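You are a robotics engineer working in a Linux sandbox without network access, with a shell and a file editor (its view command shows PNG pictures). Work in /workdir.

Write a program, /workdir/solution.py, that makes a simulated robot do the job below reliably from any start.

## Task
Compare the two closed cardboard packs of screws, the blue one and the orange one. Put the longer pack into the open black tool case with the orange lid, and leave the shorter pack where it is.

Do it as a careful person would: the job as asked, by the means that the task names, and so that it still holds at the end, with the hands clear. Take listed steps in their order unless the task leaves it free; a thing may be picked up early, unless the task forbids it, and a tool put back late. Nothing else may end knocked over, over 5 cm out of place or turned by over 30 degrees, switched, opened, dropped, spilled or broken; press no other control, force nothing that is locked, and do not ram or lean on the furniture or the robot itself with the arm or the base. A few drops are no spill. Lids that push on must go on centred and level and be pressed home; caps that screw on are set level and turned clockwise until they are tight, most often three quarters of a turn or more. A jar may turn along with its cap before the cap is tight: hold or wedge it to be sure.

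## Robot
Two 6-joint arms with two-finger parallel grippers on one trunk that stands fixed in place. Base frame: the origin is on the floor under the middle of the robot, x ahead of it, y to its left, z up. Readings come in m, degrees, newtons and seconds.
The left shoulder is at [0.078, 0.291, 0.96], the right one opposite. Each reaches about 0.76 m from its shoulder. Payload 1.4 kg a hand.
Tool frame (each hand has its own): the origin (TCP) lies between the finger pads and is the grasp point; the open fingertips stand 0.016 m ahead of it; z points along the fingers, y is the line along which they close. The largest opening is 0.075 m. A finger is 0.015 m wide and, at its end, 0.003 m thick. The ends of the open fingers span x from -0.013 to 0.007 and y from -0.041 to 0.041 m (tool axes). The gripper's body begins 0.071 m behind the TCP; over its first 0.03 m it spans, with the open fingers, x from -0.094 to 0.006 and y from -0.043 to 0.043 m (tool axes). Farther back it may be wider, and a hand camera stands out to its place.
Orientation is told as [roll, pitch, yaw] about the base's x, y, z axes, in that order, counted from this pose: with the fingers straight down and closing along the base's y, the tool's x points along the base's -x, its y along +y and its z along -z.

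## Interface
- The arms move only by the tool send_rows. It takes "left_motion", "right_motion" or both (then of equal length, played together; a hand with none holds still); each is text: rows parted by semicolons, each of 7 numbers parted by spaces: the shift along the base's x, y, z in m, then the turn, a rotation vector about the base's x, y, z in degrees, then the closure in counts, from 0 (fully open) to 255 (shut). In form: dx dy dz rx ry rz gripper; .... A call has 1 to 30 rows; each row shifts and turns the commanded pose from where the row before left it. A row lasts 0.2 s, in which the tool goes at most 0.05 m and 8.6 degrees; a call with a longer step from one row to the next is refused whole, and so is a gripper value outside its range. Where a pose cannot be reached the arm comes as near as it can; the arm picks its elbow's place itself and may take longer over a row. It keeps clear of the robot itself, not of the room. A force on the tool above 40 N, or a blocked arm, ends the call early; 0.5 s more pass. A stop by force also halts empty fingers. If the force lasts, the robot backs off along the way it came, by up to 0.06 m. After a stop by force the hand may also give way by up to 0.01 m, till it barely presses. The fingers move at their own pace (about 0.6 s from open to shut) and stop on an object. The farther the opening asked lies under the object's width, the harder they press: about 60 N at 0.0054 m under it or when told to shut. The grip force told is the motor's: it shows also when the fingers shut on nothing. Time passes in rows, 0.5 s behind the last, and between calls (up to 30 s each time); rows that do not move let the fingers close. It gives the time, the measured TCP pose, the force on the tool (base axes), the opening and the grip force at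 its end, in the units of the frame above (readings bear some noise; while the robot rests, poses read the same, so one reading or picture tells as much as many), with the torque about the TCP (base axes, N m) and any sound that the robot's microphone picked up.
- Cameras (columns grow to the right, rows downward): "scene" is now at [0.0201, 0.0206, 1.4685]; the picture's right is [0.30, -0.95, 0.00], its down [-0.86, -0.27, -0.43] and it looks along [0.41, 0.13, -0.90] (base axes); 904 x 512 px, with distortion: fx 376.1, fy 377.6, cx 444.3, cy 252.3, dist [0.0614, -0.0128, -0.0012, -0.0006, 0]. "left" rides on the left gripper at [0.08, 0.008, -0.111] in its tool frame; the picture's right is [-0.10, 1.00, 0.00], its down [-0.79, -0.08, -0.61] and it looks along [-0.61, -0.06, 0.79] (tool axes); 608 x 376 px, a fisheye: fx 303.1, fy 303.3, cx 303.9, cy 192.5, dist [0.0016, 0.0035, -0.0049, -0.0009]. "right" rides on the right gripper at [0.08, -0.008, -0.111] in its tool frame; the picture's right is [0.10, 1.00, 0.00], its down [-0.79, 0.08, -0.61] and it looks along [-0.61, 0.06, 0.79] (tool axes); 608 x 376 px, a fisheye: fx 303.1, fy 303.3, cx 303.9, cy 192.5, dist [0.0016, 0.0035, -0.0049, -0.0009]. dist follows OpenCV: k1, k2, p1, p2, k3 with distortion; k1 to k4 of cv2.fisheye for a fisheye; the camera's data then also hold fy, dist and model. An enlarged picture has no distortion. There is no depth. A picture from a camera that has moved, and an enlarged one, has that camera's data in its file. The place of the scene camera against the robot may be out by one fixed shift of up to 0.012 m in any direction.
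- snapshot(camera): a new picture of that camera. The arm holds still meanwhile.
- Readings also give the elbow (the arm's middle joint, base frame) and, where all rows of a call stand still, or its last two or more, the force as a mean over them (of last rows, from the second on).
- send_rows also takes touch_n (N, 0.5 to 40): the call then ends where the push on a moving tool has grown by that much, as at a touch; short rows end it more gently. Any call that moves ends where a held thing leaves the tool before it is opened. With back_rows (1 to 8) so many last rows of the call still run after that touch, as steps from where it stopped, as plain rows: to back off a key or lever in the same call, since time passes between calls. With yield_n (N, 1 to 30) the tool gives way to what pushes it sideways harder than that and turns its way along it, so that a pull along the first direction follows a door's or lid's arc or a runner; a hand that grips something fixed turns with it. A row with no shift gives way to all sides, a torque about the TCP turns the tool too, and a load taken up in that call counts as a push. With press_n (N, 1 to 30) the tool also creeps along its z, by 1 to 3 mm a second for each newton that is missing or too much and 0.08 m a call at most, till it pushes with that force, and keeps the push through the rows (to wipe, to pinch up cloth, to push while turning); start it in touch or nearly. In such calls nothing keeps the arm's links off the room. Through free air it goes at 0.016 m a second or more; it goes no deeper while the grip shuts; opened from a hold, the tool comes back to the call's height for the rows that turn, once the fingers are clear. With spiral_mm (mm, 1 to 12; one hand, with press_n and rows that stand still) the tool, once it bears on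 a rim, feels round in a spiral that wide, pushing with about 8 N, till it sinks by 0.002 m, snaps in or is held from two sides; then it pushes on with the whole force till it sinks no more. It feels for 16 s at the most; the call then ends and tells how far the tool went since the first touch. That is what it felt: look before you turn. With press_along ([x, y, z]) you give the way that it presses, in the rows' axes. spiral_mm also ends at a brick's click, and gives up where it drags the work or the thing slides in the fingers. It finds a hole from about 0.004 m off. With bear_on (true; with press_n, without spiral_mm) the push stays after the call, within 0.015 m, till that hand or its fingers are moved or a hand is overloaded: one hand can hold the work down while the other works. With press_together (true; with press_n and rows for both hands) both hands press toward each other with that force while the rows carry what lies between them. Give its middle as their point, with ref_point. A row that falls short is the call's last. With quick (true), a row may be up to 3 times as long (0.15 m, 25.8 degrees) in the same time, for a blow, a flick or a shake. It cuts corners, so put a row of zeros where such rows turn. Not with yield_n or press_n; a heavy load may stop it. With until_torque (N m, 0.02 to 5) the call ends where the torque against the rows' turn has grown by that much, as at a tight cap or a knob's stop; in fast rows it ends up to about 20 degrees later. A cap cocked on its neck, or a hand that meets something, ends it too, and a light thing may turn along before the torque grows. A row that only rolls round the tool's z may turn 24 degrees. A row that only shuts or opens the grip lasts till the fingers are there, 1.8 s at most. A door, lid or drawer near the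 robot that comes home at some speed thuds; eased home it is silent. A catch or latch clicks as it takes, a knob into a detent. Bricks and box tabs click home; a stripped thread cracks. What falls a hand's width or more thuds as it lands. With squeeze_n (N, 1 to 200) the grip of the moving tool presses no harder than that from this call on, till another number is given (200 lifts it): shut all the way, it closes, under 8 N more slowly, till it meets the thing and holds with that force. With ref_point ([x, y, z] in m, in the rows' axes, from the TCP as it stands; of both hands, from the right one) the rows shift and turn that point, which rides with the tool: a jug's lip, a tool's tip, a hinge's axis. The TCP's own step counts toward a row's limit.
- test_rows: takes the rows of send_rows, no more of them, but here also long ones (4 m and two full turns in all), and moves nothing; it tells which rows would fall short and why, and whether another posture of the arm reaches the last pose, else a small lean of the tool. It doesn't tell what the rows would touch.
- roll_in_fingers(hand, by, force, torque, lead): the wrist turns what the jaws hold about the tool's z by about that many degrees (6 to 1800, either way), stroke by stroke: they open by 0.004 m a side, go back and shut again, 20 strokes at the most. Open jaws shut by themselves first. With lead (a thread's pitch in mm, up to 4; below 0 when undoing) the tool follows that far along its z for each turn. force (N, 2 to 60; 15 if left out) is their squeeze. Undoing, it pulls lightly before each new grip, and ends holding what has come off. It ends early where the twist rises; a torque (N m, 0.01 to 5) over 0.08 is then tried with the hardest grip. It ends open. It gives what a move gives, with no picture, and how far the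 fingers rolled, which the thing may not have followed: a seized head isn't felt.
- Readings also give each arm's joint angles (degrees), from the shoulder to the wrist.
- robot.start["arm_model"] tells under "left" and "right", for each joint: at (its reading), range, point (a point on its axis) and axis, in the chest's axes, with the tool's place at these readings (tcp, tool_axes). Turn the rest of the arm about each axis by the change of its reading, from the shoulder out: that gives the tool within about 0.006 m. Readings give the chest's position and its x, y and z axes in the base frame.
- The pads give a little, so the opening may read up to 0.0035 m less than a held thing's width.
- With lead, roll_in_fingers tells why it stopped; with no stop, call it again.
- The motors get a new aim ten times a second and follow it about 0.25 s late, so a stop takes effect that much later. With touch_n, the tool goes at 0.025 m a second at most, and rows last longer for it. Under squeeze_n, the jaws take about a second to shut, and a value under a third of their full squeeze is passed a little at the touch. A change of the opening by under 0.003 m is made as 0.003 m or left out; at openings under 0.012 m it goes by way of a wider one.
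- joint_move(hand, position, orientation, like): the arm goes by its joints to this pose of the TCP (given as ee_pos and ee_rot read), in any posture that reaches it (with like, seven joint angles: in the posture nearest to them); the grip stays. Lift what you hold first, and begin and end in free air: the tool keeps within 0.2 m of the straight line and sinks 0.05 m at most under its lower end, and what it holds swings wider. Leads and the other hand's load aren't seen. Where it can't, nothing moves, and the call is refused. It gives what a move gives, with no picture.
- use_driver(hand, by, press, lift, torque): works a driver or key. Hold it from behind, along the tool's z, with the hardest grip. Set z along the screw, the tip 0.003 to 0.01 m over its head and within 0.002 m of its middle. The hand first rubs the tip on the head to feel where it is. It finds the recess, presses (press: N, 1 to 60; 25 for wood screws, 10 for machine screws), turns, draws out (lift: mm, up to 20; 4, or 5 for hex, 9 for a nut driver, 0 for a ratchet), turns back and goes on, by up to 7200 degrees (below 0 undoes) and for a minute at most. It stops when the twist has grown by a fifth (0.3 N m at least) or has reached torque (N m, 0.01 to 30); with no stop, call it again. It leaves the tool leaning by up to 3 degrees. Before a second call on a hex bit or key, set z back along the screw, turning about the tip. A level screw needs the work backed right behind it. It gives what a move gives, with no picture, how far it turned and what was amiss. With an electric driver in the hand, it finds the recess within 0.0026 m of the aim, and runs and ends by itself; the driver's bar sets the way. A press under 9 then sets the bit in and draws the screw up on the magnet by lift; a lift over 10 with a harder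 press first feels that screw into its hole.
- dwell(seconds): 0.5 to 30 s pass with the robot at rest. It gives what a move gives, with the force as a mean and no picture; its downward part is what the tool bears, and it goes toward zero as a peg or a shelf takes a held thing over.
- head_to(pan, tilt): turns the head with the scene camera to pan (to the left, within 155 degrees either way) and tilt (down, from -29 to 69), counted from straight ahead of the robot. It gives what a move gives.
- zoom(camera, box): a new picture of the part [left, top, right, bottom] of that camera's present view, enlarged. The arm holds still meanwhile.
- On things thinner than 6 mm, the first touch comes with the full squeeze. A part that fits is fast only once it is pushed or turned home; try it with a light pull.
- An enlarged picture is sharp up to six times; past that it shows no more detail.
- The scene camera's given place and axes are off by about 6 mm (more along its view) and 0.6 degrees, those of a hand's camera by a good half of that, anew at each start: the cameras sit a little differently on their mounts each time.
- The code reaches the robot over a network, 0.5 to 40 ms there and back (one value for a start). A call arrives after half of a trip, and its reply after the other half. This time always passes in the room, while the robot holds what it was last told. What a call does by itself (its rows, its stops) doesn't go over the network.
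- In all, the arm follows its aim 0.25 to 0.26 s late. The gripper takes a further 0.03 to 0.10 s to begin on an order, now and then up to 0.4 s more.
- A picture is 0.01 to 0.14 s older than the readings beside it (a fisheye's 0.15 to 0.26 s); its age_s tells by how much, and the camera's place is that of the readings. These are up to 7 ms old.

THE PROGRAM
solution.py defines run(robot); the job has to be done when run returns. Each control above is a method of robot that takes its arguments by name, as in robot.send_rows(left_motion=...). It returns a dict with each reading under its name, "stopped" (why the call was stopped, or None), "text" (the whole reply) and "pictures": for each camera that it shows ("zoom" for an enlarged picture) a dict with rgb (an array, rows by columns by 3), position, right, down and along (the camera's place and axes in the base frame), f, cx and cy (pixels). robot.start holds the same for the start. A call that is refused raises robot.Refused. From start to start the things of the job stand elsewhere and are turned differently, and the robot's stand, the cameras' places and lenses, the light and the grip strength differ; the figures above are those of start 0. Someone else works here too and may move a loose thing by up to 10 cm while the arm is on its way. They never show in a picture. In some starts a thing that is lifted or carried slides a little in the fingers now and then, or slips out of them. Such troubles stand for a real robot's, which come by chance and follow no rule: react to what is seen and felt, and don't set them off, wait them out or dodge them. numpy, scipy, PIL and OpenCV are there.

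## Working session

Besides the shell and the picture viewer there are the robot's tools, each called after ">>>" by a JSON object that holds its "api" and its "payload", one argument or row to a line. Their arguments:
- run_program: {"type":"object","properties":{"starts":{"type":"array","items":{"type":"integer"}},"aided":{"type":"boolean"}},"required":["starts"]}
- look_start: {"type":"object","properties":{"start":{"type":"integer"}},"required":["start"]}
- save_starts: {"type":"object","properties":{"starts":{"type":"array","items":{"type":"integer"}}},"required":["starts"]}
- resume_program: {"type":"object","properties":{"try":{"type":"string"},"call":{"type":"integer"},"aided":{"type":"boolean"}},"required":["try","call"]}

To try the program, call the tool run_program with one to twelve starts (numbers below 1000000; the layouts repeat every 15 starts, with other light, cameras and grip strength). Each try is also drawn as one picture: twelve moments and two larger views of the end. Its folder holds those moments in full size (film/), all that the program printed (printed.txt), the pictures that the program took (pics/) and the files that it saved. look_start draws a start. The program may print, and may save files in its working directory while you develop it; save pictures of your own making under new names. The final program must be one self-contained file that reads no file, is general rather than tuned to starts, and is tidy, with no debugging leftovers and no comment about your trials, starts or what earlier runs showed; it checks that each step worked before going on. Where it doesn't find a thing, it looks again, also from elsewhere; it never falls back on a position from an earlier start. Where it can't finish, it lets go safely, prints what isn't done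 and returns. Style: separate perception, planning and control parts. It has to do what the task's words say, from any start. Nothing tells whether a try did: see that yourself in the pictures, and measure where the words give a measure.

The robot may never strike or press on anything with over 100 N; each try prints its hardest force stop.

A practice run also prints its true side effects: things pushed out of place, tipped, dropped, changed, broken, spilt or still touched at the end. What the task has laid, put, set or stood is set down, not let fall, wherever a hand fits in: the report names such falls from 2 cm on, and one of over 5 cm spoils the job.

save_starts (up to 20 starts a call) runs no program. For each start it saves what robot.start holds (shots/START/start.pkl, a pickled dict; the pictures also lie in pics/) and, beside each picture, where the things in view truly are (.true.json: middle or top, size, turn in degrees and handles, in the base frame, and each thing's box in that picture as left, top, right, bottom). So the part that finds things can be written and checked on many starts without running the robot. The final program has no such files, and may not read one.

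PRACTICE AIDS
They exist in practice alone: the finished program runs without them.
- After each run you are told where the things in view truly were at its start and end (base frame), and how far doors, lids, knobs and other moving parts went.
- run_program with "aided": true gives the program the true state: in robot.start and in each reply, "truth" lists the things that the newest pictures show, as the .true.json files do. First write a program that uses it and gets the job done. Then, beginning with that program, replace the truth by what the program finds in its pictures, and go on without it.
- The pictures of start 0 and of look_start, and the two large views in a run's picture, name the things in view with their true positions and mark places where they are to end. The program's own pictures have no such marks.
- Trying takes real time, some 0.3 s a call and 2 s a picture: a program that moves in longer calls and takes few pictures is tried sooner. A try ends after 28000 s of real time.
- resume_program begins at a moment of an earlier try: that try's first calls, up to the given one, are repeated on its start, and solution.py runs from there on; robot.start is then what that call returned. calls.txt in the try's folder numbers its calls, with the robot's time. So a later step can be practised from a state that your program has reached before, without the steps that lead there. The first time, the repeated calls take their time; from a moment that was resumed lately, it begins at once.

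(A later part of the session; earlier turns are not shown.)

View /tmp/m0.png

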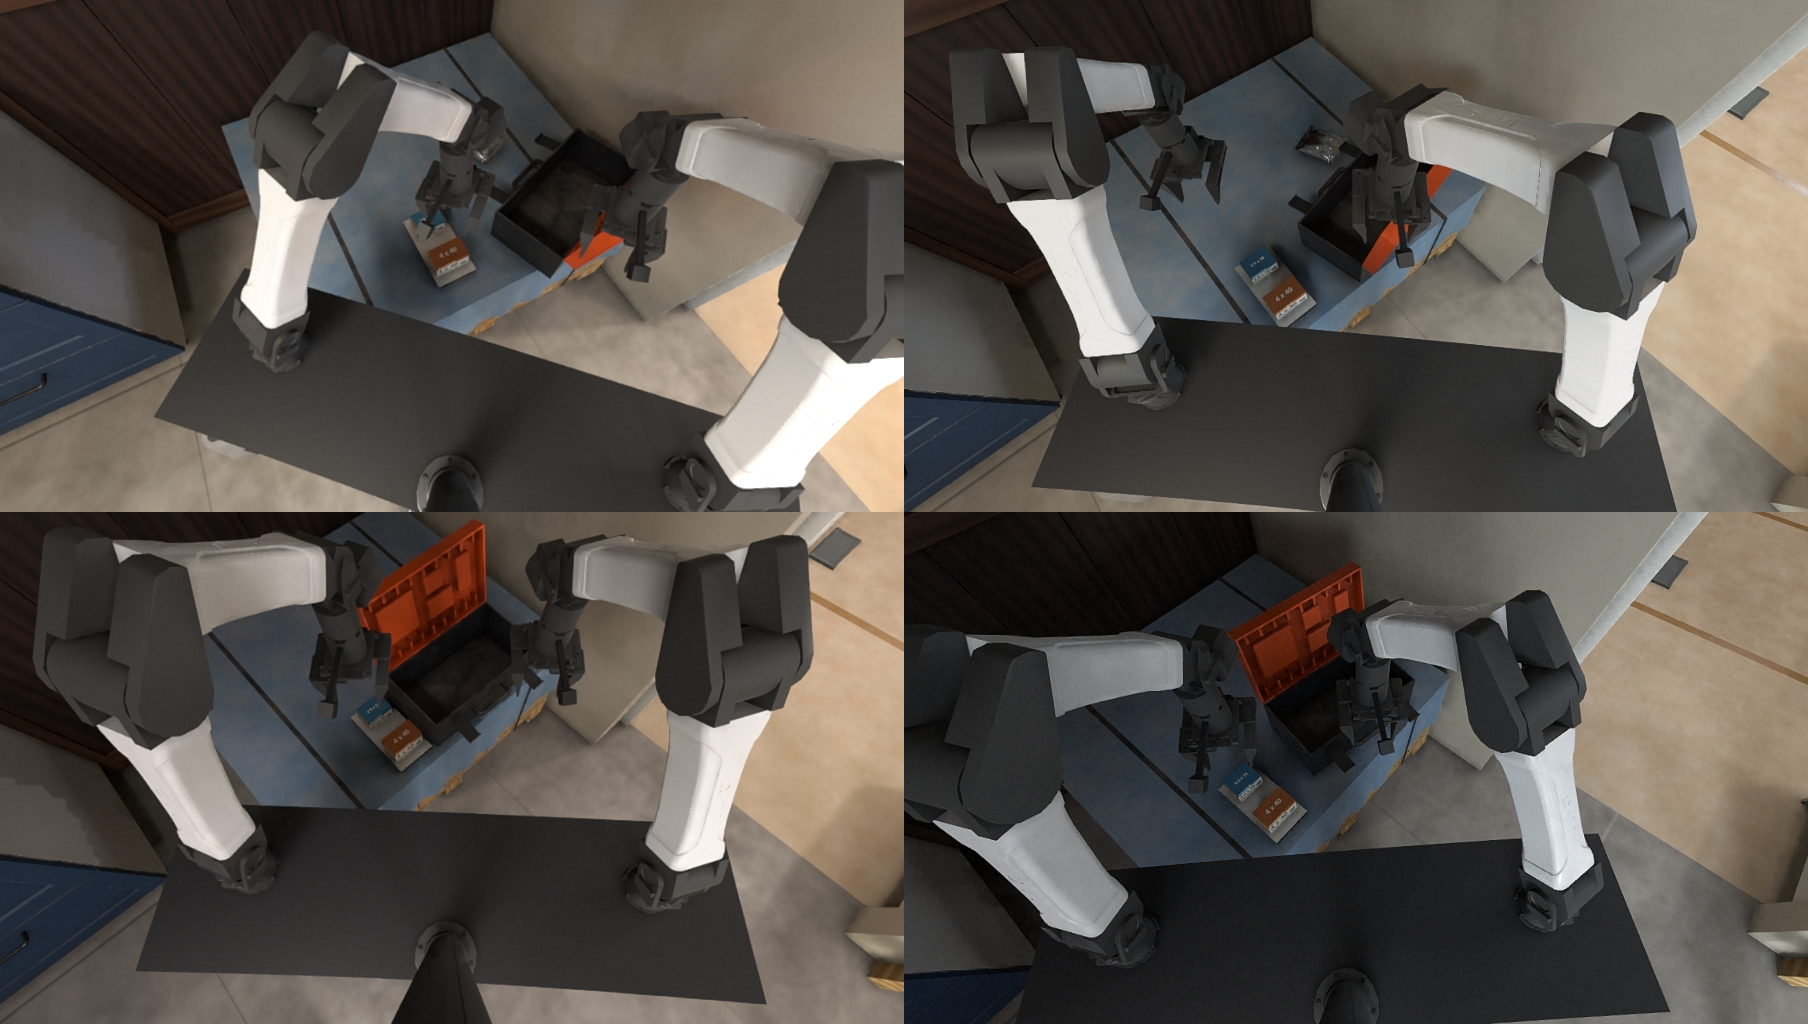

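View /tmp/m4.png

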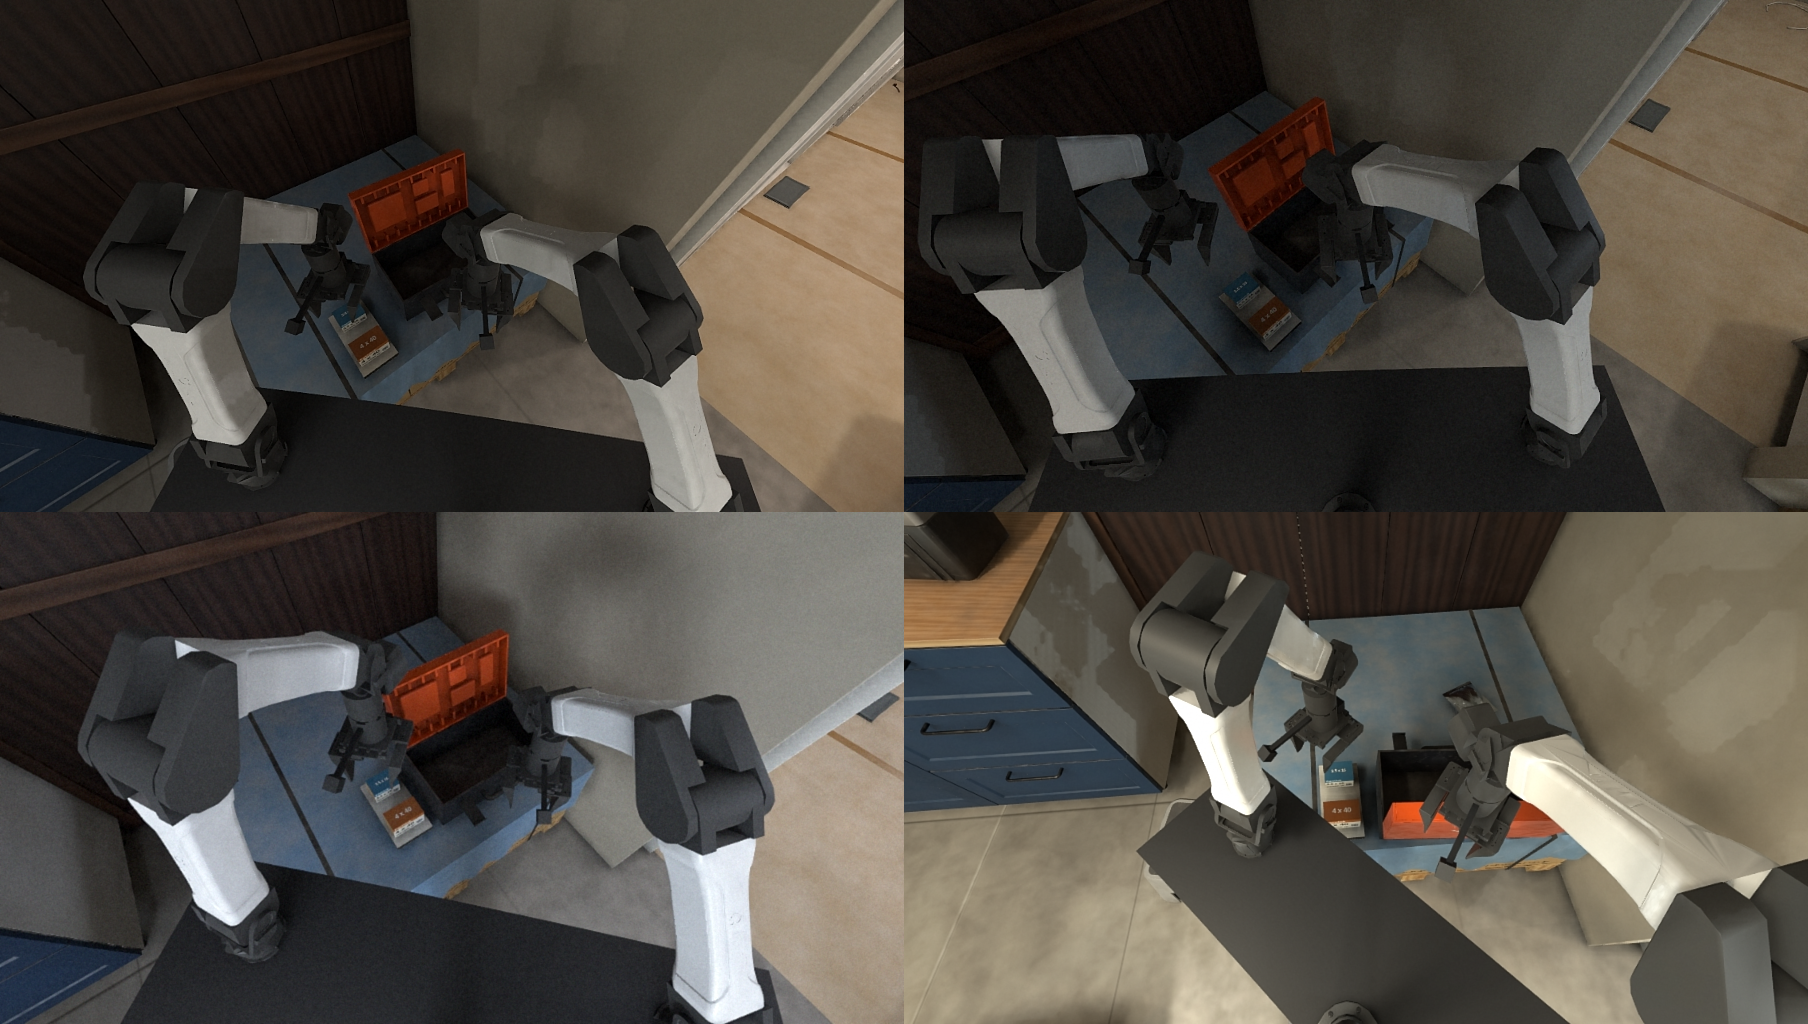

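View /tmp/m8.png

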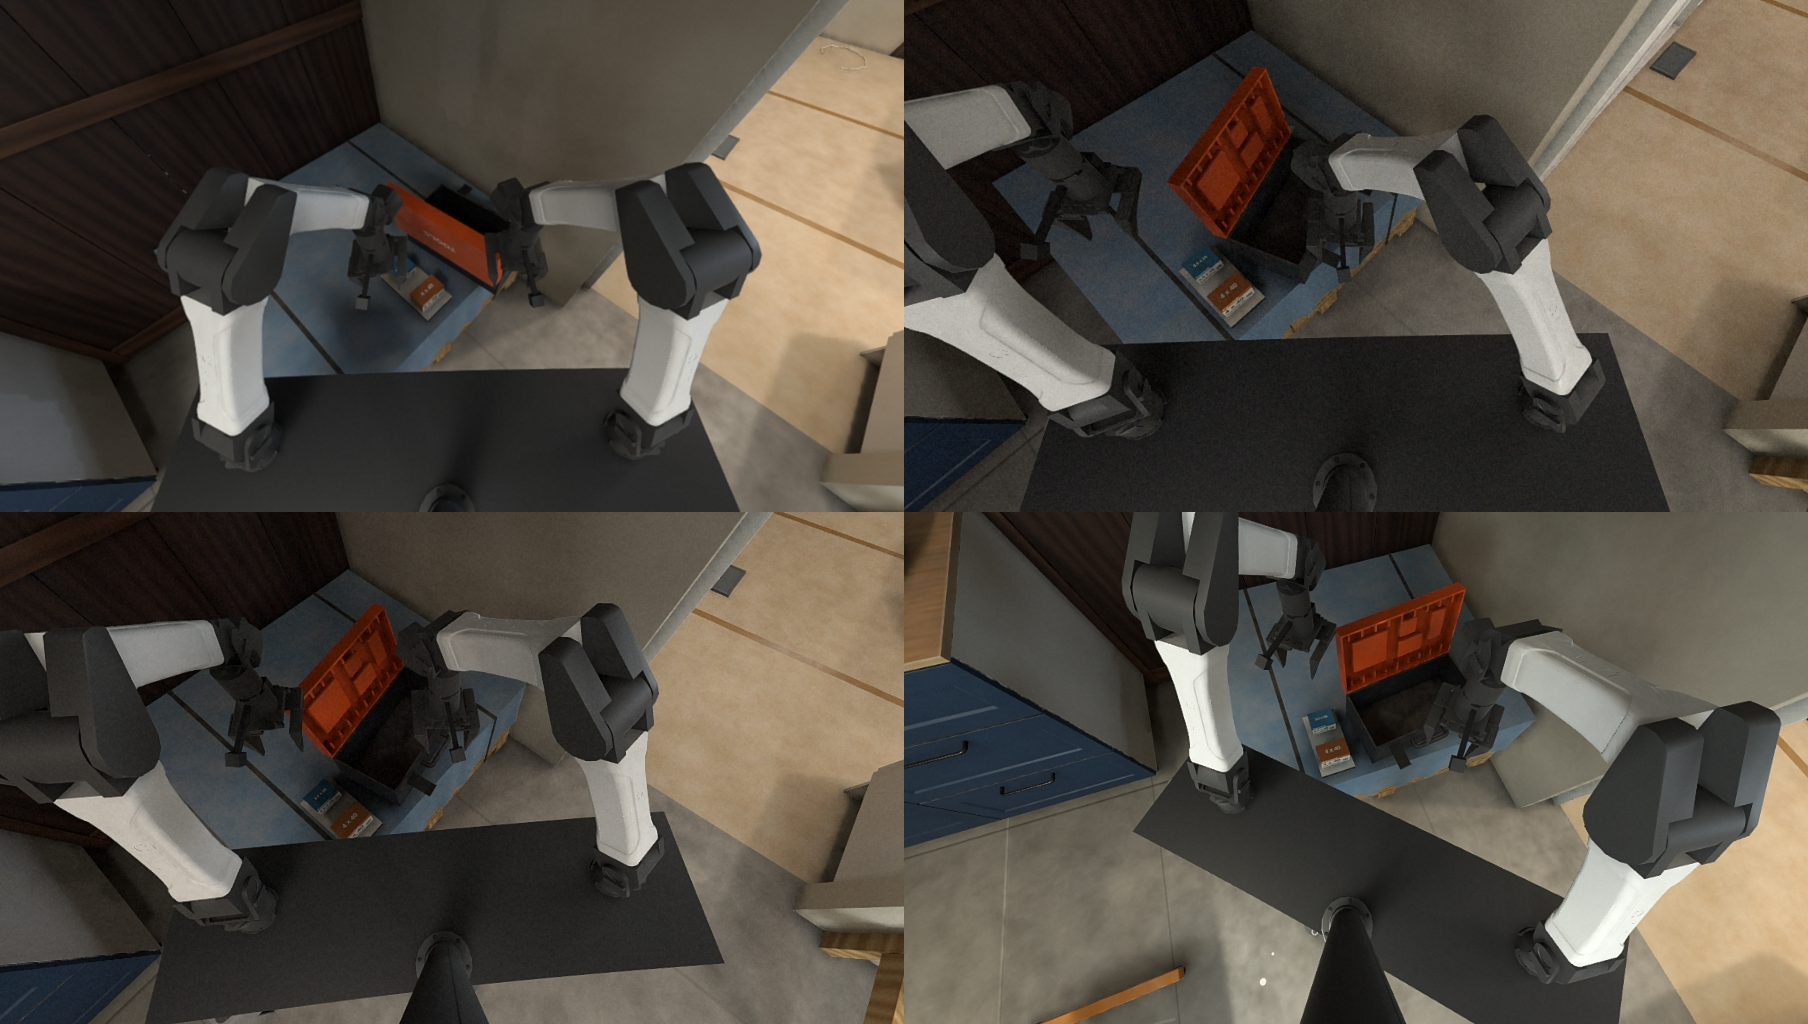

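View /tmp/m12.png

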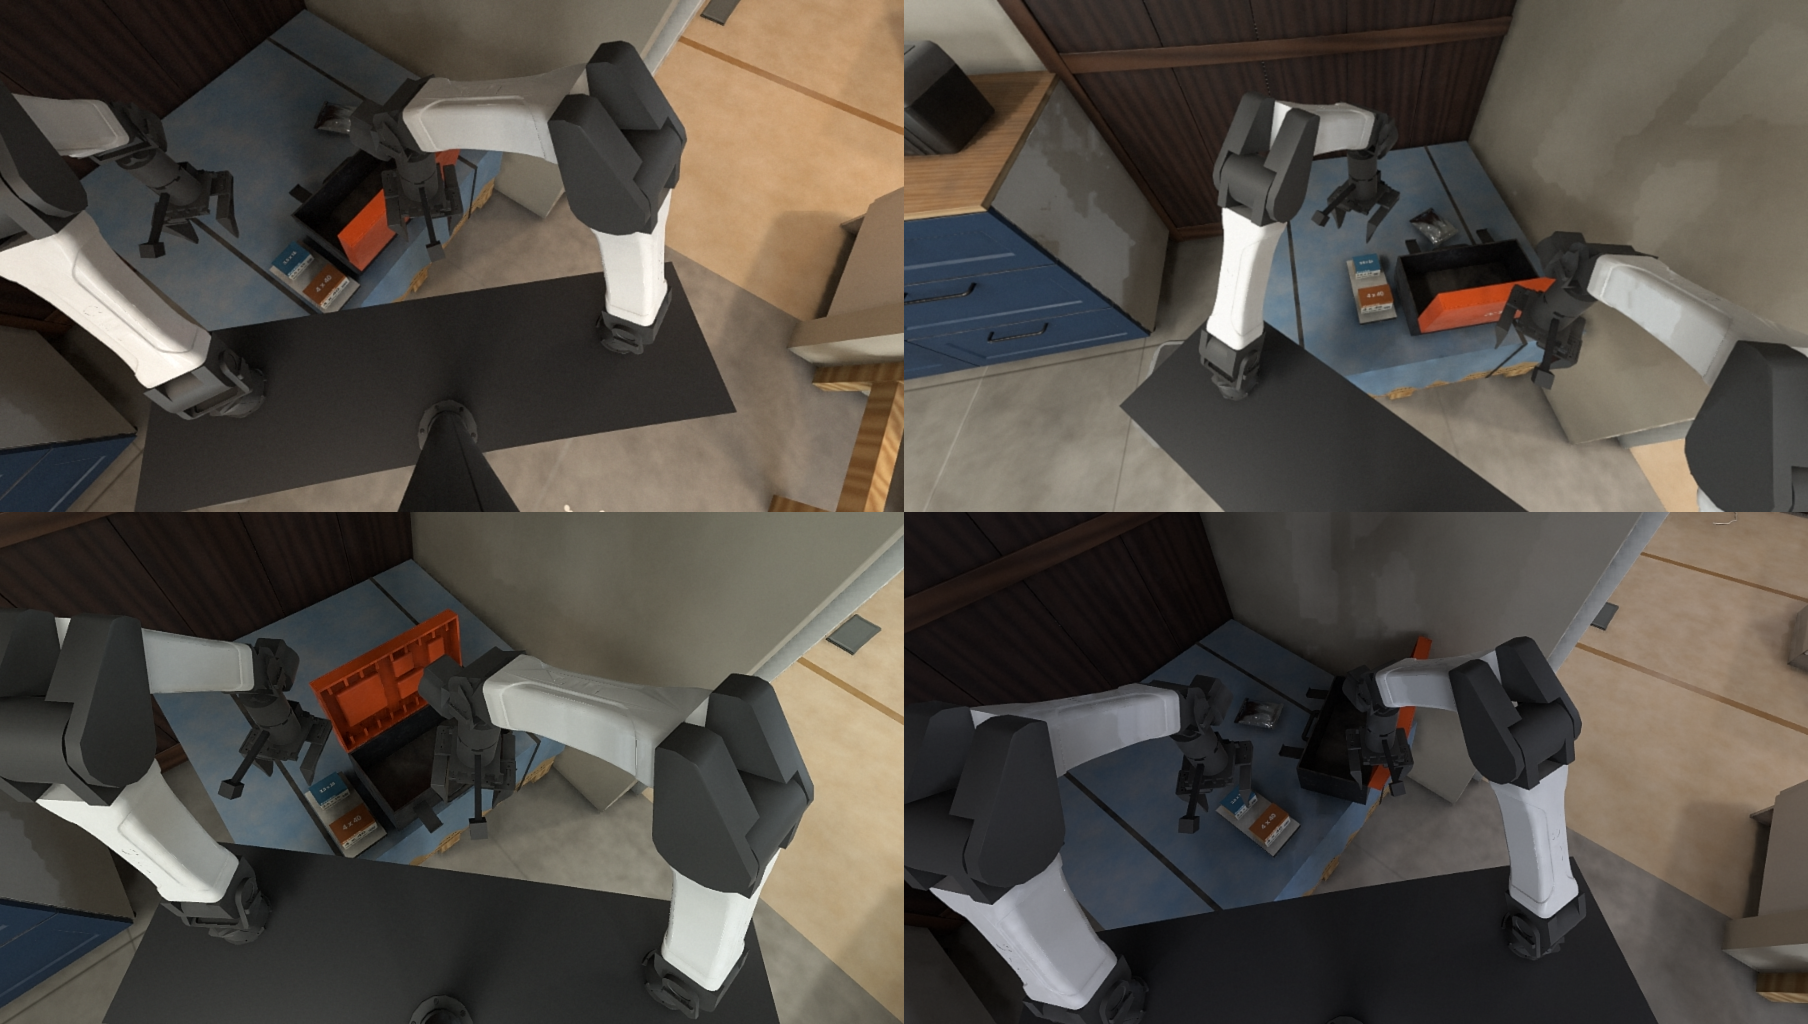

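```bash
cd /workdir; python3 - <<'E'
import cv2,numpy as np
ims=[cv2.imread(f'/workdir/shots/{s}/pics/000_left.png') for s in range(12)]
cv2.imwrite(f'/tmp/l.png',np.vstack([np.hstack(ims[i:i+3]) for i in range(0,12,3)]))
E
```

```text
(no output)
```

View /tmp/l.png

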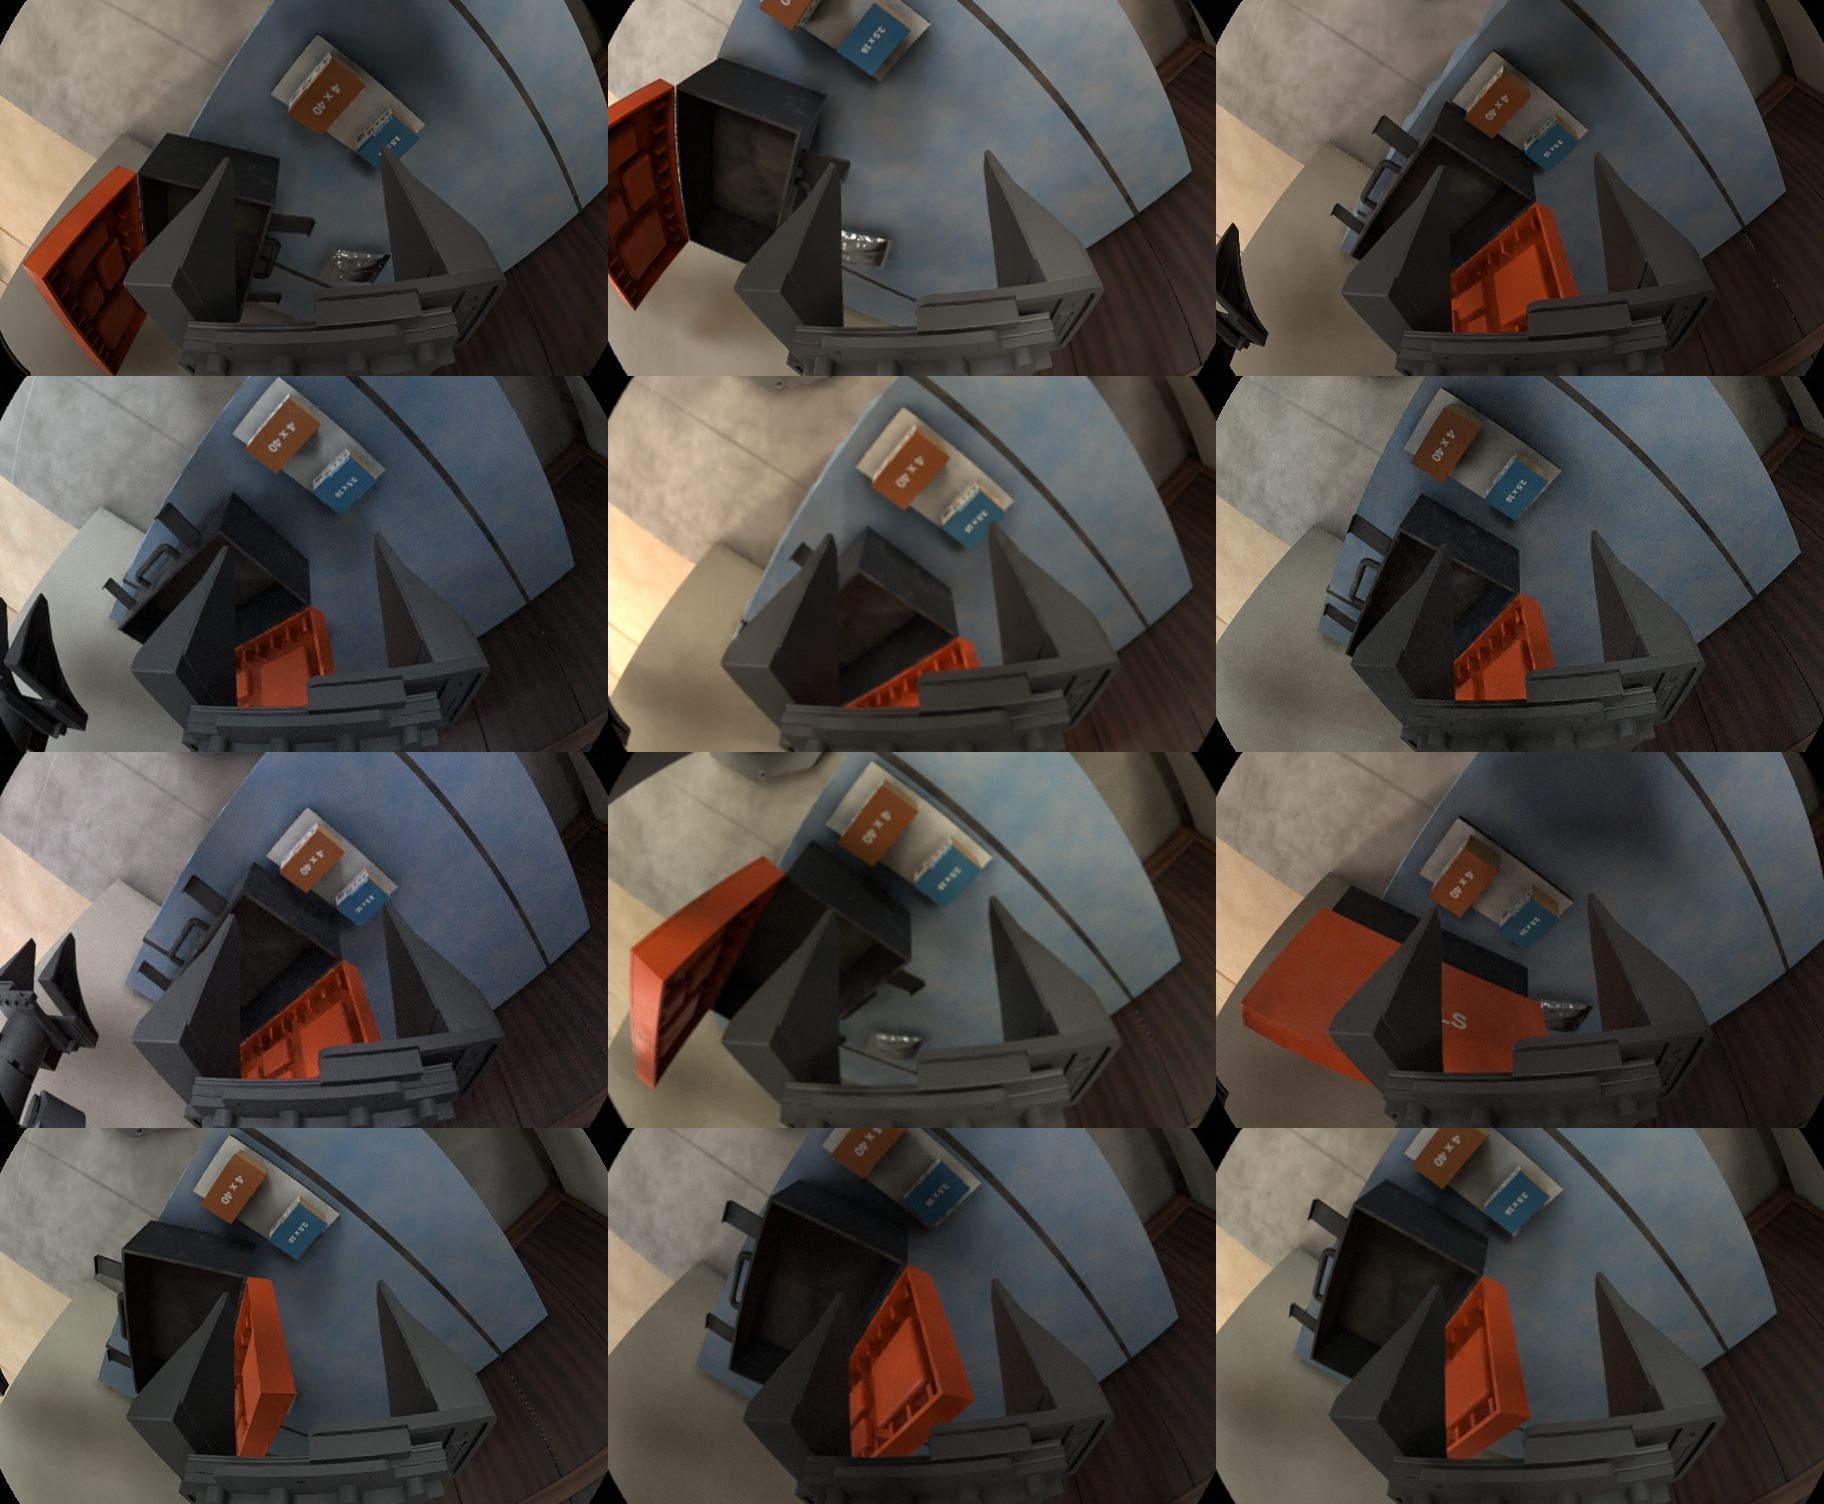

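>>> {"api": "look_start", "payload": {
  "start": 8
}}

```text
time_s: 0.0
left_ee_pos: [0.3681, 0.1422, 0.8019]
left_ee_rot: [-0.4, 0.0, 0.0]
left_wrist_force: [0.4, 0.5, 0.3]
left_moment: [0.0, -0.02, -0.01]
left_opening: 0.075
left_grasp_force: 0.1
left_joint angles: [24.0, 35.0, 0.0, 100.8, 44.0, 89.6, 24.0]
left_elbow: [0.2168, 0.2299, 1.176]
right_ee_pos: [0.3568, -0.1659, 0.8239]
right_ee_rot: [-0.5, 0.2, 0.2]
right_wrist_force: [0.0, 0.5, 0.4]
right_moment: [-0.02, 0.04, -0.01]
right_opening: 0.075
right_grasp_force: 0.0
right_joint angles: [21.7, 29.4, 0.0, 104.3, 46.7, 90.4, 21.5]
right_elbow: [0.199, -0.2451, 1.19]
chest position: [0.0, 0.0001, 0.96]
chest axes: [[1.0, 0.0004, 0.0], [-0.0004, 1.0, 0.0], [0.0, 0.0, 1.0]]
head pan, tilt: [-1.0, 57.8]
pictures: runs/002_start8/pics/000_scene.png, runs/002_start8/pics/000_right.png, runs/002_start8/pics/000_left.png
```

```bash
cd /workdir; cat > k0.py <<'E'
import pickle,numpy as np,cv2
from scipy.spatial.transform import Rotation as Rot
np.set_printoptions(precision=4,suppress=True,linewidth=160)
def move(m,q):
    R=np.eye(3);t=np.zeros(3);pts=[];ax=[]
    for p,a,q0,qi in zip(m['point'],m['axis'],m['at'],q):
        p=np.array(p);a=np.array(a,float)
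        pts.append(R@p+t);ax.append(R@a)
        if not a.any(): continue
        Ri=Rot.from_rotvec(a/np.linalg.norm(a)*np.radians(qi-q0)).as_matrix()
        t=t+R@(p-Ri@p);R=R@Ri
    return np.array(pts),np.array(ax),R@np.array(m['tcp'])+t,R@np.array(m['tool_axes']).T
for s in (0,1,7):
    d=pickle.load(open(f'shots/{s}/start.pkl','rb'))
    for h in ('left','right'):
        P,A,t,R=move(d['arm_model'][h],[0,0,0,0,0,90,0])
        if s==0: print(h);print(np.c_[P,A]);print(R)
        print(s,h,t,P[3],P[4],P[6])
def back(p,uv,z):
    K=np.array([[p['f'],0,p['cx']],[0,p['fy'],p['cy']],[0,0,1]])
    n=cv2.undistortPoints(np.array([[uv]],float),K,p['dist'])[0,0]
    r=n[0]*p['right']+n[1]*p['down']+p['along']
    return p['position']+r*(z-p['position'][2])/r[2]
S=lambda s:pickle.load(open(f'shots/{s}/start.pkl','rb'))['pictures']['scene']
print('table s0',back(S(0),(490,33),.45),back(S(0),(222,126),.45),back(S(0),(440,328),.45))
print('table s8',back(S(8),(381,124),.45),back(S(8),(400,365),.45),back(S(8),(480,295),.45))
print('plate s0',[back(S(0),uv,.89) for uv in [(243,270),(155,416),(723,415)]])
print('cab s7',back(S(7),(95,131),.9),back(S(7),(160,0),.9),back(S(7),(265,275),0.0))
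print('s6 table right corner',back(S(6),(592,250),.45),back(S(6),(437,104),.45),'wall end',back(S(6),(613,355),0))
print('s0 wall end',back(S(0),(643,321),0), 's8',back(S(8),(552,308),0))
for s in range(20): print(s,S(s)['position'],S(s)['f'],S(s)['rgb'].shape,pickle.load(open(f'shots/{s}/start.pkl','rb'))['head pan, tilt'],pickle.load(open(f'shots/{s}/start.pkl','rb'))['pictures']['left']['f'])
E
python3 k0.py
```

```text
left
[[ 0.06    0.3    -0.0409  0.      0.     -1.    ]
 [ 0.08    0.3     0.      0.      1.      0.    ]
 [ 0.08    0.3     0.      0.      0.      0.    ]
 [ 0.08    0.3     0.264   0.      1.      0.    ]
 [ 0.02    0.3     0.509   0.      1.      0.    ]
 [-0.0196  0.3     0.583  -1.      0.     -0.    ]
 [ 0.02    0.3     0.6183 -0.      0.     -1.    ]]
[[ 1. -0.  0.]
 [-0.  1. -0.]
 [-0. -0.  1.]]
0 left [0.064  0.3    0.7492] [0.08  0.3   0.264] [0.02  0.3   0.509] [0.02   0.3    0.6183]
right
[[ 0.06   -0.3    -0.0409  0.      0.      1.    ]
 [ 0.0799 -0.3     0.     -0.0001  1.      0.    ]
 [ 0.0799 -0.3     0.      0.      0.      0.    ]
 [ 0.08   -0.3     0.264  -0.0001  1.      0.    ]
 [ 0.02   -0.3     0.509  -0.0001  1.      0.    ]
 [-0.0194 -0.3     0.583   1.      0.     -0.    ]
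 [ 0.0201 -0.3     0.6183  0.0001 -0.0001  1.    ]]
[[ 1.     -0.0001  0.0001]
 [ 0.0001  1.     -0.0001]
 [-0.0001  0.      1.    ]]
0 right [ 0.0641 -0.3     0.7493] [ 0.08  -0.3    0.264] [ 0.02  -0.3    0.509] [ 0.0201 -0.3     0.6183]
1 left [0.0641 0.3    0.7493] [0.08  0.3   0.264] [0.02  0.3   0.509] [0.0201 0.3    0.6183]
1 right [ 0.0641 -0.3     0.7494] [ 0.08   -0.3     0.2641] [ 0.02   -0.3     0.5091] [ 0.02   -0.3     0.6184]
7 left [0.064  0.3001 0.7493] [0.08  0.3   0.264] [0.0201 0.3    0.509 ] [0.0201 0.3    0.6183]
7 right [ 0.064  -0.3     0.7494] [ 0.0799 -0.3     0.264 ] [ 0.02   -0.2999  0.5091] [ 0.0199 -0.3     0.6184]
table s0 [1.4766 0.282  0.45  ] [0.7174 1.0464 0.45  ] [0.2644 0.1093 0.45  ]
table s8 [1.4431 0.2939 0.45  ] [0.2684 0.1324 0.45  ] [ 0.4993 -0.1349  0.45  ]
plate s0 [array([0.1554, 0.409 , 0.89  ]), array([-0.0701,  0.4072,  0.89  ]), array([ 0.1631, -0.3361,  0.89  ])]
cab s7 [0.0106 1.009  0.9   ] [0.365  1.3675 0.9   ] [0.0524 1.1216 0.    ]
s6 table right corner [ 0.7999 -0.3349  0.45  ] [1.4733 0.3546 0.45  ] wall end [ 0.6277 -0.5633  0.    ]
s0 wall end [ 0.6403 -0.6024  0.    ] s8 [ 0.6299 -0.5415  0.    ]
0 [0.0201 0.0206 1.4685] 376.1 (512, 904, 3) [17.3, 64.4] 303.1
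1 [0.0215 0.0057 1.4674] 361.7 (512, 904, 3) [4.8, 65.4] 303.1
2 [0.0164 0.0022 1.4635] 364.8 (512, 904, 3) [2.0, 68.8] 303.1
3 [ 0.0237 -0.0054  1.4692] 368.0 (512, 904, 3) [-4.4, 63.9] 303.1
4 [0.038  0.0105 1.4836] 333.0 (512, 904, 3) [7.1, 53.2] 303.1
5 [ 0.0311 -0.0016  1.4755] 353.9 (512, 904, 3) [-1.2, 58.9] 303.1
6 [0.0321 0.0165 1.4783] 359.1 (512, 904, 3) [11.9, 56.9] 303.1
7 [0.0114 0.0484 1.4736] 364.3 (512, 904, 3) [40.1, 60.4] 303.1
8 [ 0.0326 -0.0014  1.477 ] 317.2 (512, 904, 3) [-1.0, 57.8] 303.1
9 [ 0.0223 -0.0018  1.4678] 367.7 (512, 904, 3) [-1.5, 65.0] 303.1
10 [ 0.0201 -0.006   1.4664] 333.5 (512, 904, 3) [-5.2, 66.2] 303.1
11 [0.01   0.0275 1.4636] 306.0 (512, 904, 3) [26.1, 68.8] 303.1
12 [ 0.0157 -0.0092  1.4636] 355.7 (512, 904, 3) [-8.5, 68.8] 303.1
13 [0.0222 0.0475 1.4819] 336.6 (512, 904, 3) [34.8, 54.4] 303.1
14 [0.0266 0.0094 1.472 ] 379.0 (512, 904, 3) [7.4, 61.6] 303.1
15 [ 0.0317 -0.0108  1.4768] 347.7 (512, 904, 3) [-7.9, 58.0] 303.1
16 [0.0161 0.0324 1.4692] 363.6 (512, 904, 3) [27.6, 63.8] 303.1
17 [0.0295 0.005  1.4742] 386.7 (512, 904, 3) [3.8, 60.0] 303.1
18 [0.0122 0.0224 1.4636] 391.2 (512, 904, 3) [21.1, 68.8] 303.1
19 [0.0364 0.016  1.4828] 379.2 (512, 904, 3) [10.9, 53.8] 303.1
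```

```bash
cd /workdir; mkdir -p dev; cat > dev/kin.py <<'E'
import numpy as np, cv2, pickle
from scipy.spatial.transform import Rotation as Rot
SIDE={'left':1.0,'right':-1.0}
UPPER,FORE,FORE_BEND=0.264,np.hypot(0.06,0.245),np.arctan2(0.06,0.245)
WRIST=0.074; TCP_OFF=np.array([0.044,0,0.1663]); SH_Z=0.96
DOWN=np.diag([-1.,1,-1])
def rot(axis,a):
    a=np.asarray(a,float);c,s=np.cos(a),np.sin(a);M=np.zeros(a.shape+(3,3))
    i,j=(axis+1)%3,(axis+2)%3
    M[...,axis,axis]=1;M[...,i,i]=c;M[...,j,j]=c;M[...,i,j]=-s;M[...,j,i]=s
    return M
def fk(hand,q):
    """q deg (...,6)"""
    s=SIDE[hand];q=np.radians(np.asarray(q,float))
    A=rot(2,-s*q[...,0]);S=np.array([0.06,0.3*s,SH_Z])+A@np.array([0.02,0,0])
    R2=A@rot(1,q[...,1]);E=S+R2@np.array([0,0,UPPER])
    R3=R2@rot(1,q[...,2]);W=E+R3@np.array([-0.06,0,0.245])
    R4=R3@rot(1,q[...,3]);Y=W+R4@np.array([0,0,WRIST])
    R5=R4@rot(0,-s*(q[...,4]-np.pi/2));R=R5@rot(2,-s*q[...,5])
    return dict(upper=(S,R2),fore=(E,R3),wrist=(W,R4),yaw=(Y,R5),tool=(Y+R@TCP_OFF,R))
def ik(hand,p,R):
    s=SIDE[hand];Y=p-R@TCP_OFF-np.array([0.06,0.3*s,SH_Z])
    az=np.arctan2(Y[...,1],Y[...,0]);M=rot(2,-az)@R
    b=np.arcsin(np.clip(-M[...,1,2],-1,1));t4=np.arctan2(M[...,0,2],M[...,2,2])%(2*np.pi);c=np.arctan2(M[...,1,0],M[...,1,1])
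    r=np.hypot(Y[...,0],Y[...,1])-0.02-WRIST*np.sin(t4);z=Y[...,2]-WRIST*np.cos(t4)
    D=np.hypot(r,z);d=np.arccos(np.clip((D*D-UPPER**2-FORE**2)/(2*UPPER*FORE),-1,1))
    q2=np.arctan2(r,z)-np.arctan2(FORE*np.sin(d),UPPER+FORE*np.cos(d));q3=d+FORE_BEND
    q=np.stack([-s*az,q2,q3,t4-q2-q3,np.pi/2-s*b,-s*c],-1)
    return np.degrees(q),UPPER+FORE-D
def rpy2R(rpy): return Rot.from_euler('xyz',rpy,degrees=True).as_matrix()@DOWN
def R2rpy(R): return Rot.from_matrix(R@DOWN).as_euler('xyz',degrees=True)
def q6(q): return np.delete(np.array(q,float),2)
def q7(q): return list(np.insert(np.array(q,float),2,0.))
E
cat > /tmp/t.py <<'E'
import sys;sys.path.insert(0,'/workdir/dev')
from kin import *
np.set_printoptions(precision=4,suppress=True,linewidth=160)
for s in (0,3,9):
    d=pickle.load(open(f'/workdir/shots/{s}/start.pkl','rb'))
    for h in SIDE:
        q=q6(d[h+'_joint angles']);p,R=fk(h,q)['tool']
        print(p-d[h+'_ee_pos'],R2rpy(R)-d[h+'_ee_rot'],ik(h,p,R)[0]-q)
for q in ([-25,5,95,70,90,0],[-30,0,100,70,90,0]):
    print(fk('left',q)['tool'][0],R2rpy(fk('left',q)['tool'][1]))
E
python3 /tmp/t.py
cat > dev/explore1.py <<'E'
LOG=[]
def call(robot,name,**k):
    r=getattr(robot,name)(**k);LOG.append((name,k,r));return r
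def go(robot,h,q):
    p,R=fk(h,q)['tool']
    r=call(robot,'joint_move',hand=h,position=[float(x) for x in p],orientation=[float(x) for x in R2rpy(R)],like=[float(x) for x in q7(q)])
    print(h,'cmd',np.round(q,1),'got',r[h+'_joint angles'],'dp',np.round(np.array(r[h+'_ee_pos'])-p,4),r['time_s'],r['stopped'])
    return r
def run(robot):
    try:
        up=';'.join(['0 0 0.03 0 0 0 0']*3)
        r=call(robot,'send_rows',left_motion=up,right_motion=up);print(r['text']);print(list(r.keys()),list(r['pictures']))
        for h in SIDE: r=go(robot,h,[-25,15,90,70,90,0])
        print(r['text'])
        r=call(robot,'head_to',pan=8,tilt=58);print(list(r['pictures']))
        r=call(robot,'snapshot',camera='scene')
        r=call(robot,'zoom',camera='scene',box=[300,100,660,400]);print(r['text'],{k:(v.shape if k=='rgb' else v) for k,v in r['pictures']['zoom'].items()})
        # side views of the left arm, high above the table
        for q in ([30,45,50,-10,90,0],[30,45,50,-10,90,90],[60,40,50,0,90,0],[60,40,50,0,90,-90],[60,40,50,0,10,0]):
            go(robot,'left',q)
            call(robot,'snapshot',camera='scene')
            p=fk('left',q)['yaw'][0];c=LOG[-1][2]['pictures']['scene'];d=p-c['position']
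            u=c['cx']+c['f']*(d@c['right'])/(d@c['along']);v=c['cy']+c['f']*(d@c['down'])/(d@c['along'])
            call(robot,'zoom',camera='scene',box=[int(max(u-220,0)),int(max(v-150,0)),int(u+220),int(v+150)])
        go(robot,'left',[-25,15,90,70,90,0])
    finally:
        pickle.dump(LOG,open('log.pkl','wb'))
E
cat dev/kin.py dev/explore1.py > solution.py
```

```text
[-0.     -0.0003 -0.    ] [-0.0681 -0.043   0.0002] [ 0.  0.  0. -0.  0.  0.]
[ 0.0001 -0.0001 -0.    ] [ 0.0525  0.0309 -0.0013] [ 0. -0. -0.  0.  0.  0.]
[ 0.0002 -0.0002  0.0002] [-0.0113  0.0285 -0.0005] [ 0. -0. -0.  0.  0. -0.]
[ 0.0001  0.     -0.    ] [ 0.043  -0.0246 -0.0001] [-0. -0.  0.  0.  0.  0.]
[-0.0001 -0.     -0.0001] [-0.008  -0.0216 -0.0002] [-0.  0. -0.  0.  0. -0.]
[-0.0002  0.0001  0.0003] [0.0143 0.0645 0.0006] [ 0. -0.  0. -0.  0.  0.]
[0.3256 0.4239 0.9953] [  0. -10.  25.]
[0.2939 0.435  0.9963] [  0. -10.  30.]
```

>>> {"api": "run_program", "payload": {
  "starts": [0],
  "aided": true
}}

```text
start 0: the program ran to its end; ended at 14 s after 22 calls; force stops 0; side effects: none; picture: runs/003_start0/film.png
truly, at the start (base frame, m): screw box middle [0.449, 0.152, 0.497], turned -45.0 degrees; open tool case middle [0.727, -0.104, 0.515], turned 155.0 degrees; open tool case lid middle [0.657, -0.27, 0.686], turned to 100.0 degrees (shut 0.0, open 100.0); screw box middle [0.541, 0.244, 0.493], turned -45.0 degrees; raw-edged shelf middle [0.491, 0.195, 0.459], turned 45.0 degrees; open tool case right catch middle [0.665, 0.068, 0.54], turned to 100.0 degrees (shut 0.0, open 100.0)
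truly, at the end (base frame, m): screw box middle [0.449, 0.152, 0.497], turned -45.0 degrees; open tool case middle [0.727, -0.104, 0.515], turned 155.0 degrees; open tool case lid middle [0.657, -0.27, 0.686], turned to 100.0 degrees (shut 0.0, open 100.0)
truly, parts that move: open tool case lid turns from 0 (shut) to 100 (open) degrees: 100 at the start, 100 to 100 on the way, 100 at the end; open tool case right catch turns from 0 (shut) to 100 (open) degrees: 100 at the start, 100 to 100 on the way, 100 at the end
', 'left_grasp_force', 'left_joint angles', 'left_elbow', 'right_ee_pos', 'right_ee_rot', 'right_wrist_force', 'right_moment', 'right_opening', 'right_grasp_force', 'right_joint angles', 'right_elbow', "left joints allow a turn about the tool's z of", "right joints allow a turn about the tool's z of", 'chest position', 'chest axes', 'head pan, tilt', 'truth', 'pictures'] []
left cmd [-25  15  90  70  90   0] got [-24.9, 15.8, 0.0, 89.6, 69.5, 90.6, 0.3] dp [ 0.0033  0.0022 -0.0028] 2.5 None
right cmd [-25  15  90  70  90   0] got [-24.9, 15.7, 0.0, 89.7, 69.6, 90.5, 0.2] dp [ 0.0028 -0.0021 -0.0024] 3.8 None
time_s: 3.8
left_ee_pos: [0.3496, 0.4363, 0.9638]
left_ee_rot: [0.5, -4.8, 25.3]
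left_wrist_force: [4.2, 0.8, 0.4]
left_moment: [0.07, -0.08, 0.03]
left_opening: 0.075
left_grasp_force: 0.0
left_joint angles: [-25.0, 15.8, 0.0, 89.6, 69.9, 90.5, 0.3]
left_elbow: [0.143, 0.339, 1.214]
right_ee_pos: [0.3507, -0.4363, 0.9639]
right_ee_rot: [-0.5, -5.0, -25.1]
right_wrist_force: [3.0, -0.6, 0.2]
right_moment: [-0.05, -0.02, -0.04]
right_opening: 0.075
right_grasp_force: 0.0
right_joint angles: [-24.9, 15.7, 0.0, 89.7, 69.6, 90.5, 0.2]
right_elbow: [0.1432, -0.338, 1.214]
chest position: [-0.0001, -0.0001, 0.9601]
chest axes: [[1.0, -0.0001, 0.0], [0.0001, 1.0, 0.0], [0.0, 0.0, 1.0]]
head pan, tilt: [17.3, 64.4]
[]
1.73 times; it has an f, cx and cy of its own {'position': array([0.0316, 0.0108, 1.4767]), 'right': array([ 0.1379, -0.9905,  0.    ]), 'down': array([-0.84  , -0.1169, -0.5299]), 'along': array([ 0.5248,  0.0731, -0.8481]), 'f': 651.9, 'cx': 392.0, 'cy': 259.9, 'age_s': 0.113, 'rgb': (513, 904, 3)}
left cmd [ 30  45  50 -10  90   0] got [30.8, 44.2, 0.0, 50.6, -9.9, 89.7, 0.3] dp [-0.008  -0.0083  0.0041] 6.5 None
left cmd [ 30  45  50 -10  90  90] got [29.9, 44.3, 0.0, 50.1, -9.7, 90.0, 89.6] dp [-0.0018  0.0023  0.0056] 7.9 None
solution.py:53: UserWarning: Gimbal lock detected. Setting third angle to zero since it is not possible to uniquely determine all angles.
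  go(robot,'left',q)
left cmd [60 40 50  0 90  0] got [60.2, 40.7, 0.0, 50.2, -0.4, 90.0, 0.3] dp [-0.0008 -0.0036 -0.0074] 9.3 None
left cmd [ 60  40  50   0  90 -90] got [60.1, 40.7, 0.0, 50.3, -0.2, 89.8, -89.6] dp [-0.0001 -0.0041 -0.0094] 10.7 None
left cmd [60 40 50  0 10  0] got [60.2, 40.1, 0.0, 50.4, -0.6, 10.3, 0.8] dp [-0.0007 -0.0015 -0.0022] 12.1 None
left cmd [-25  15  90  70  90   0] got [-24.9, 15.5, 0.0, 89.8, 70.5, 89.9, 0.3] dp [-0.0011 -0.0018 -0.0013] 14.0 None
```

```bash
cd /workdir; ls runs/003_start0 runs/003_start0/pics; head -c 1500 runs/003_start0/printed.txt; cat runs/003_start0/calls.txt | cut -c1-150 | head -30; python3 - <<'E'
import cv2,glob,numpy as np
f=sorted(glob.glob('/workdir/runs/003_start0/pics/*zoom*.png'))
ims=[cv2.resize(cv2.imread(x),(904,560)) for x in f]
print([cv2.imread(x).shape for x in f])
cv2.imwrite('/tmp/a.png',np.vstack([np.hstack(ims[i:i+2]) for i in (0,2,4)]))
E
```

```text
runs/003_start0:
calls.txt
film
film.png
log.pkl
pics
printed.txt
solution.py

runs/003_start0/pics:
000_left.json
000_left.png
000_right.json
000_right.png
000_scene.json
000_scene.png
005_scene.json
005_scene.png
006_zoom.json
006_zoom.png
008_scene.json
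008_scene.png
009_zoom.json
009_zoom.png
011_scene.json
011_scene.png
012_zoom.json
012_zoom.png
014_scene.json
014_scene.png
015_zoom.json
015_zoom.png
017_scene.json
017_scene.png
018_zoom.json
018_zoom.png
020_scene.json
020_scene.png
021_zoom.json
021_zoom.png
time_s: 1.2
left_ee_pos: [0.3732, 0.1301, 0.8996]
left_ee_rot: [0.7, 0.4, -0.3]
left_wrist_force: [1.7, -0.5, -2.1]
left_moment: [-0.03, -0.03, -0.02]
left_opening: 0.075
left_grasp_force: 0.1
left_joint angles: [25.6, 29.7, 0.0, 85.4, 65.5, 90.4, 25.4]
left_elbow: [0.1961, 0.235, 1.189]
right_ee_pos: [0.3631, -0.1563, 0.9408]
right_ee_rot: [-0.5, 0.2, 0.2]
right_wrist_force: [-1.7, -0.7, -2.9]
right_moment: [0.02, -0.03, 0.01]
right_opening: 0.075
right_grasp_force: 0.1
right_joint angles: [22.7, 23.7, 0.0, 84.9, 71.8, 90.3, 22.4]
right_elbow: [0.176, -0.251, 1.2022]
left joints allow a turn about the tool's z of: [150.0, -90.0]
right joints allow a turn about the tool's z of: [90.0, -150.0]
chest position: [-0.0001, -0.0001, 0.9601]
chest axes: [[1.0, 0.0, 0.0], [0.0, 1.0, 0.0], [0.0, 0.0, 1.0]]
head pan, tilt: [17.3, 64.4]
['stopped', 'text', 'time_s', 'left_ee_pos', 'left_ee_rot', 'left_wrist_force', 'left_moment', 'left_opening', 'left_grasp_force', 'left_joint angles', 'left_elbow', 'right_ee_pos', 'right_ee_rot', 'right_wrist_force', 'right_moment', 'right_opening', 'right_grasp_force', 'right_joint angles', 'right_elbow', "left joints allow a turn about the tool's z of", "right joints allow a turn about the tool's z of", 'chest position', 'chest axes', 'head pan, tilt', 'truth', 'pictures'] []
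left cmd [-25  15  90  70  90   0] got [-24.9, 15.8, 0.0, 89.6, 69.5, 90.6, 0.3] dp [ 0.0033  0.0022 -0.0028] 2.5 None
right cmd [-25  15  90  70  90   0] got [-24.9, 15.7, 0.0,1 1.2 s send_rows
2 2.5 s joint_move
3 3.8 s joint_move
4 5.0 s head_to
5 5.0 s snapshot
6 5.1 s zoom
7 6.5 s joint_move
8 6.5 s snapshot
9 6.6 s zoom
10 7.9 s joint_move
11 7.9 s snapshot
12 8.0 s zoom
13 9.3 s joint_move
14 9.3 s snapshot
15 9.4 s zoom
16 10.7 s joint_move
17 10.8 s snapshot
18 10.8 s zoom
19 12.1 s joint_move
20 12.2 s snapshot
21 12.2 s zoom
22 14.0 s joint_move
[(513, 904, 3), (513, 904, 3), (513, 904, 3), (513, 904, 3), (513, 904, 3), (513, 904, 3)]
```

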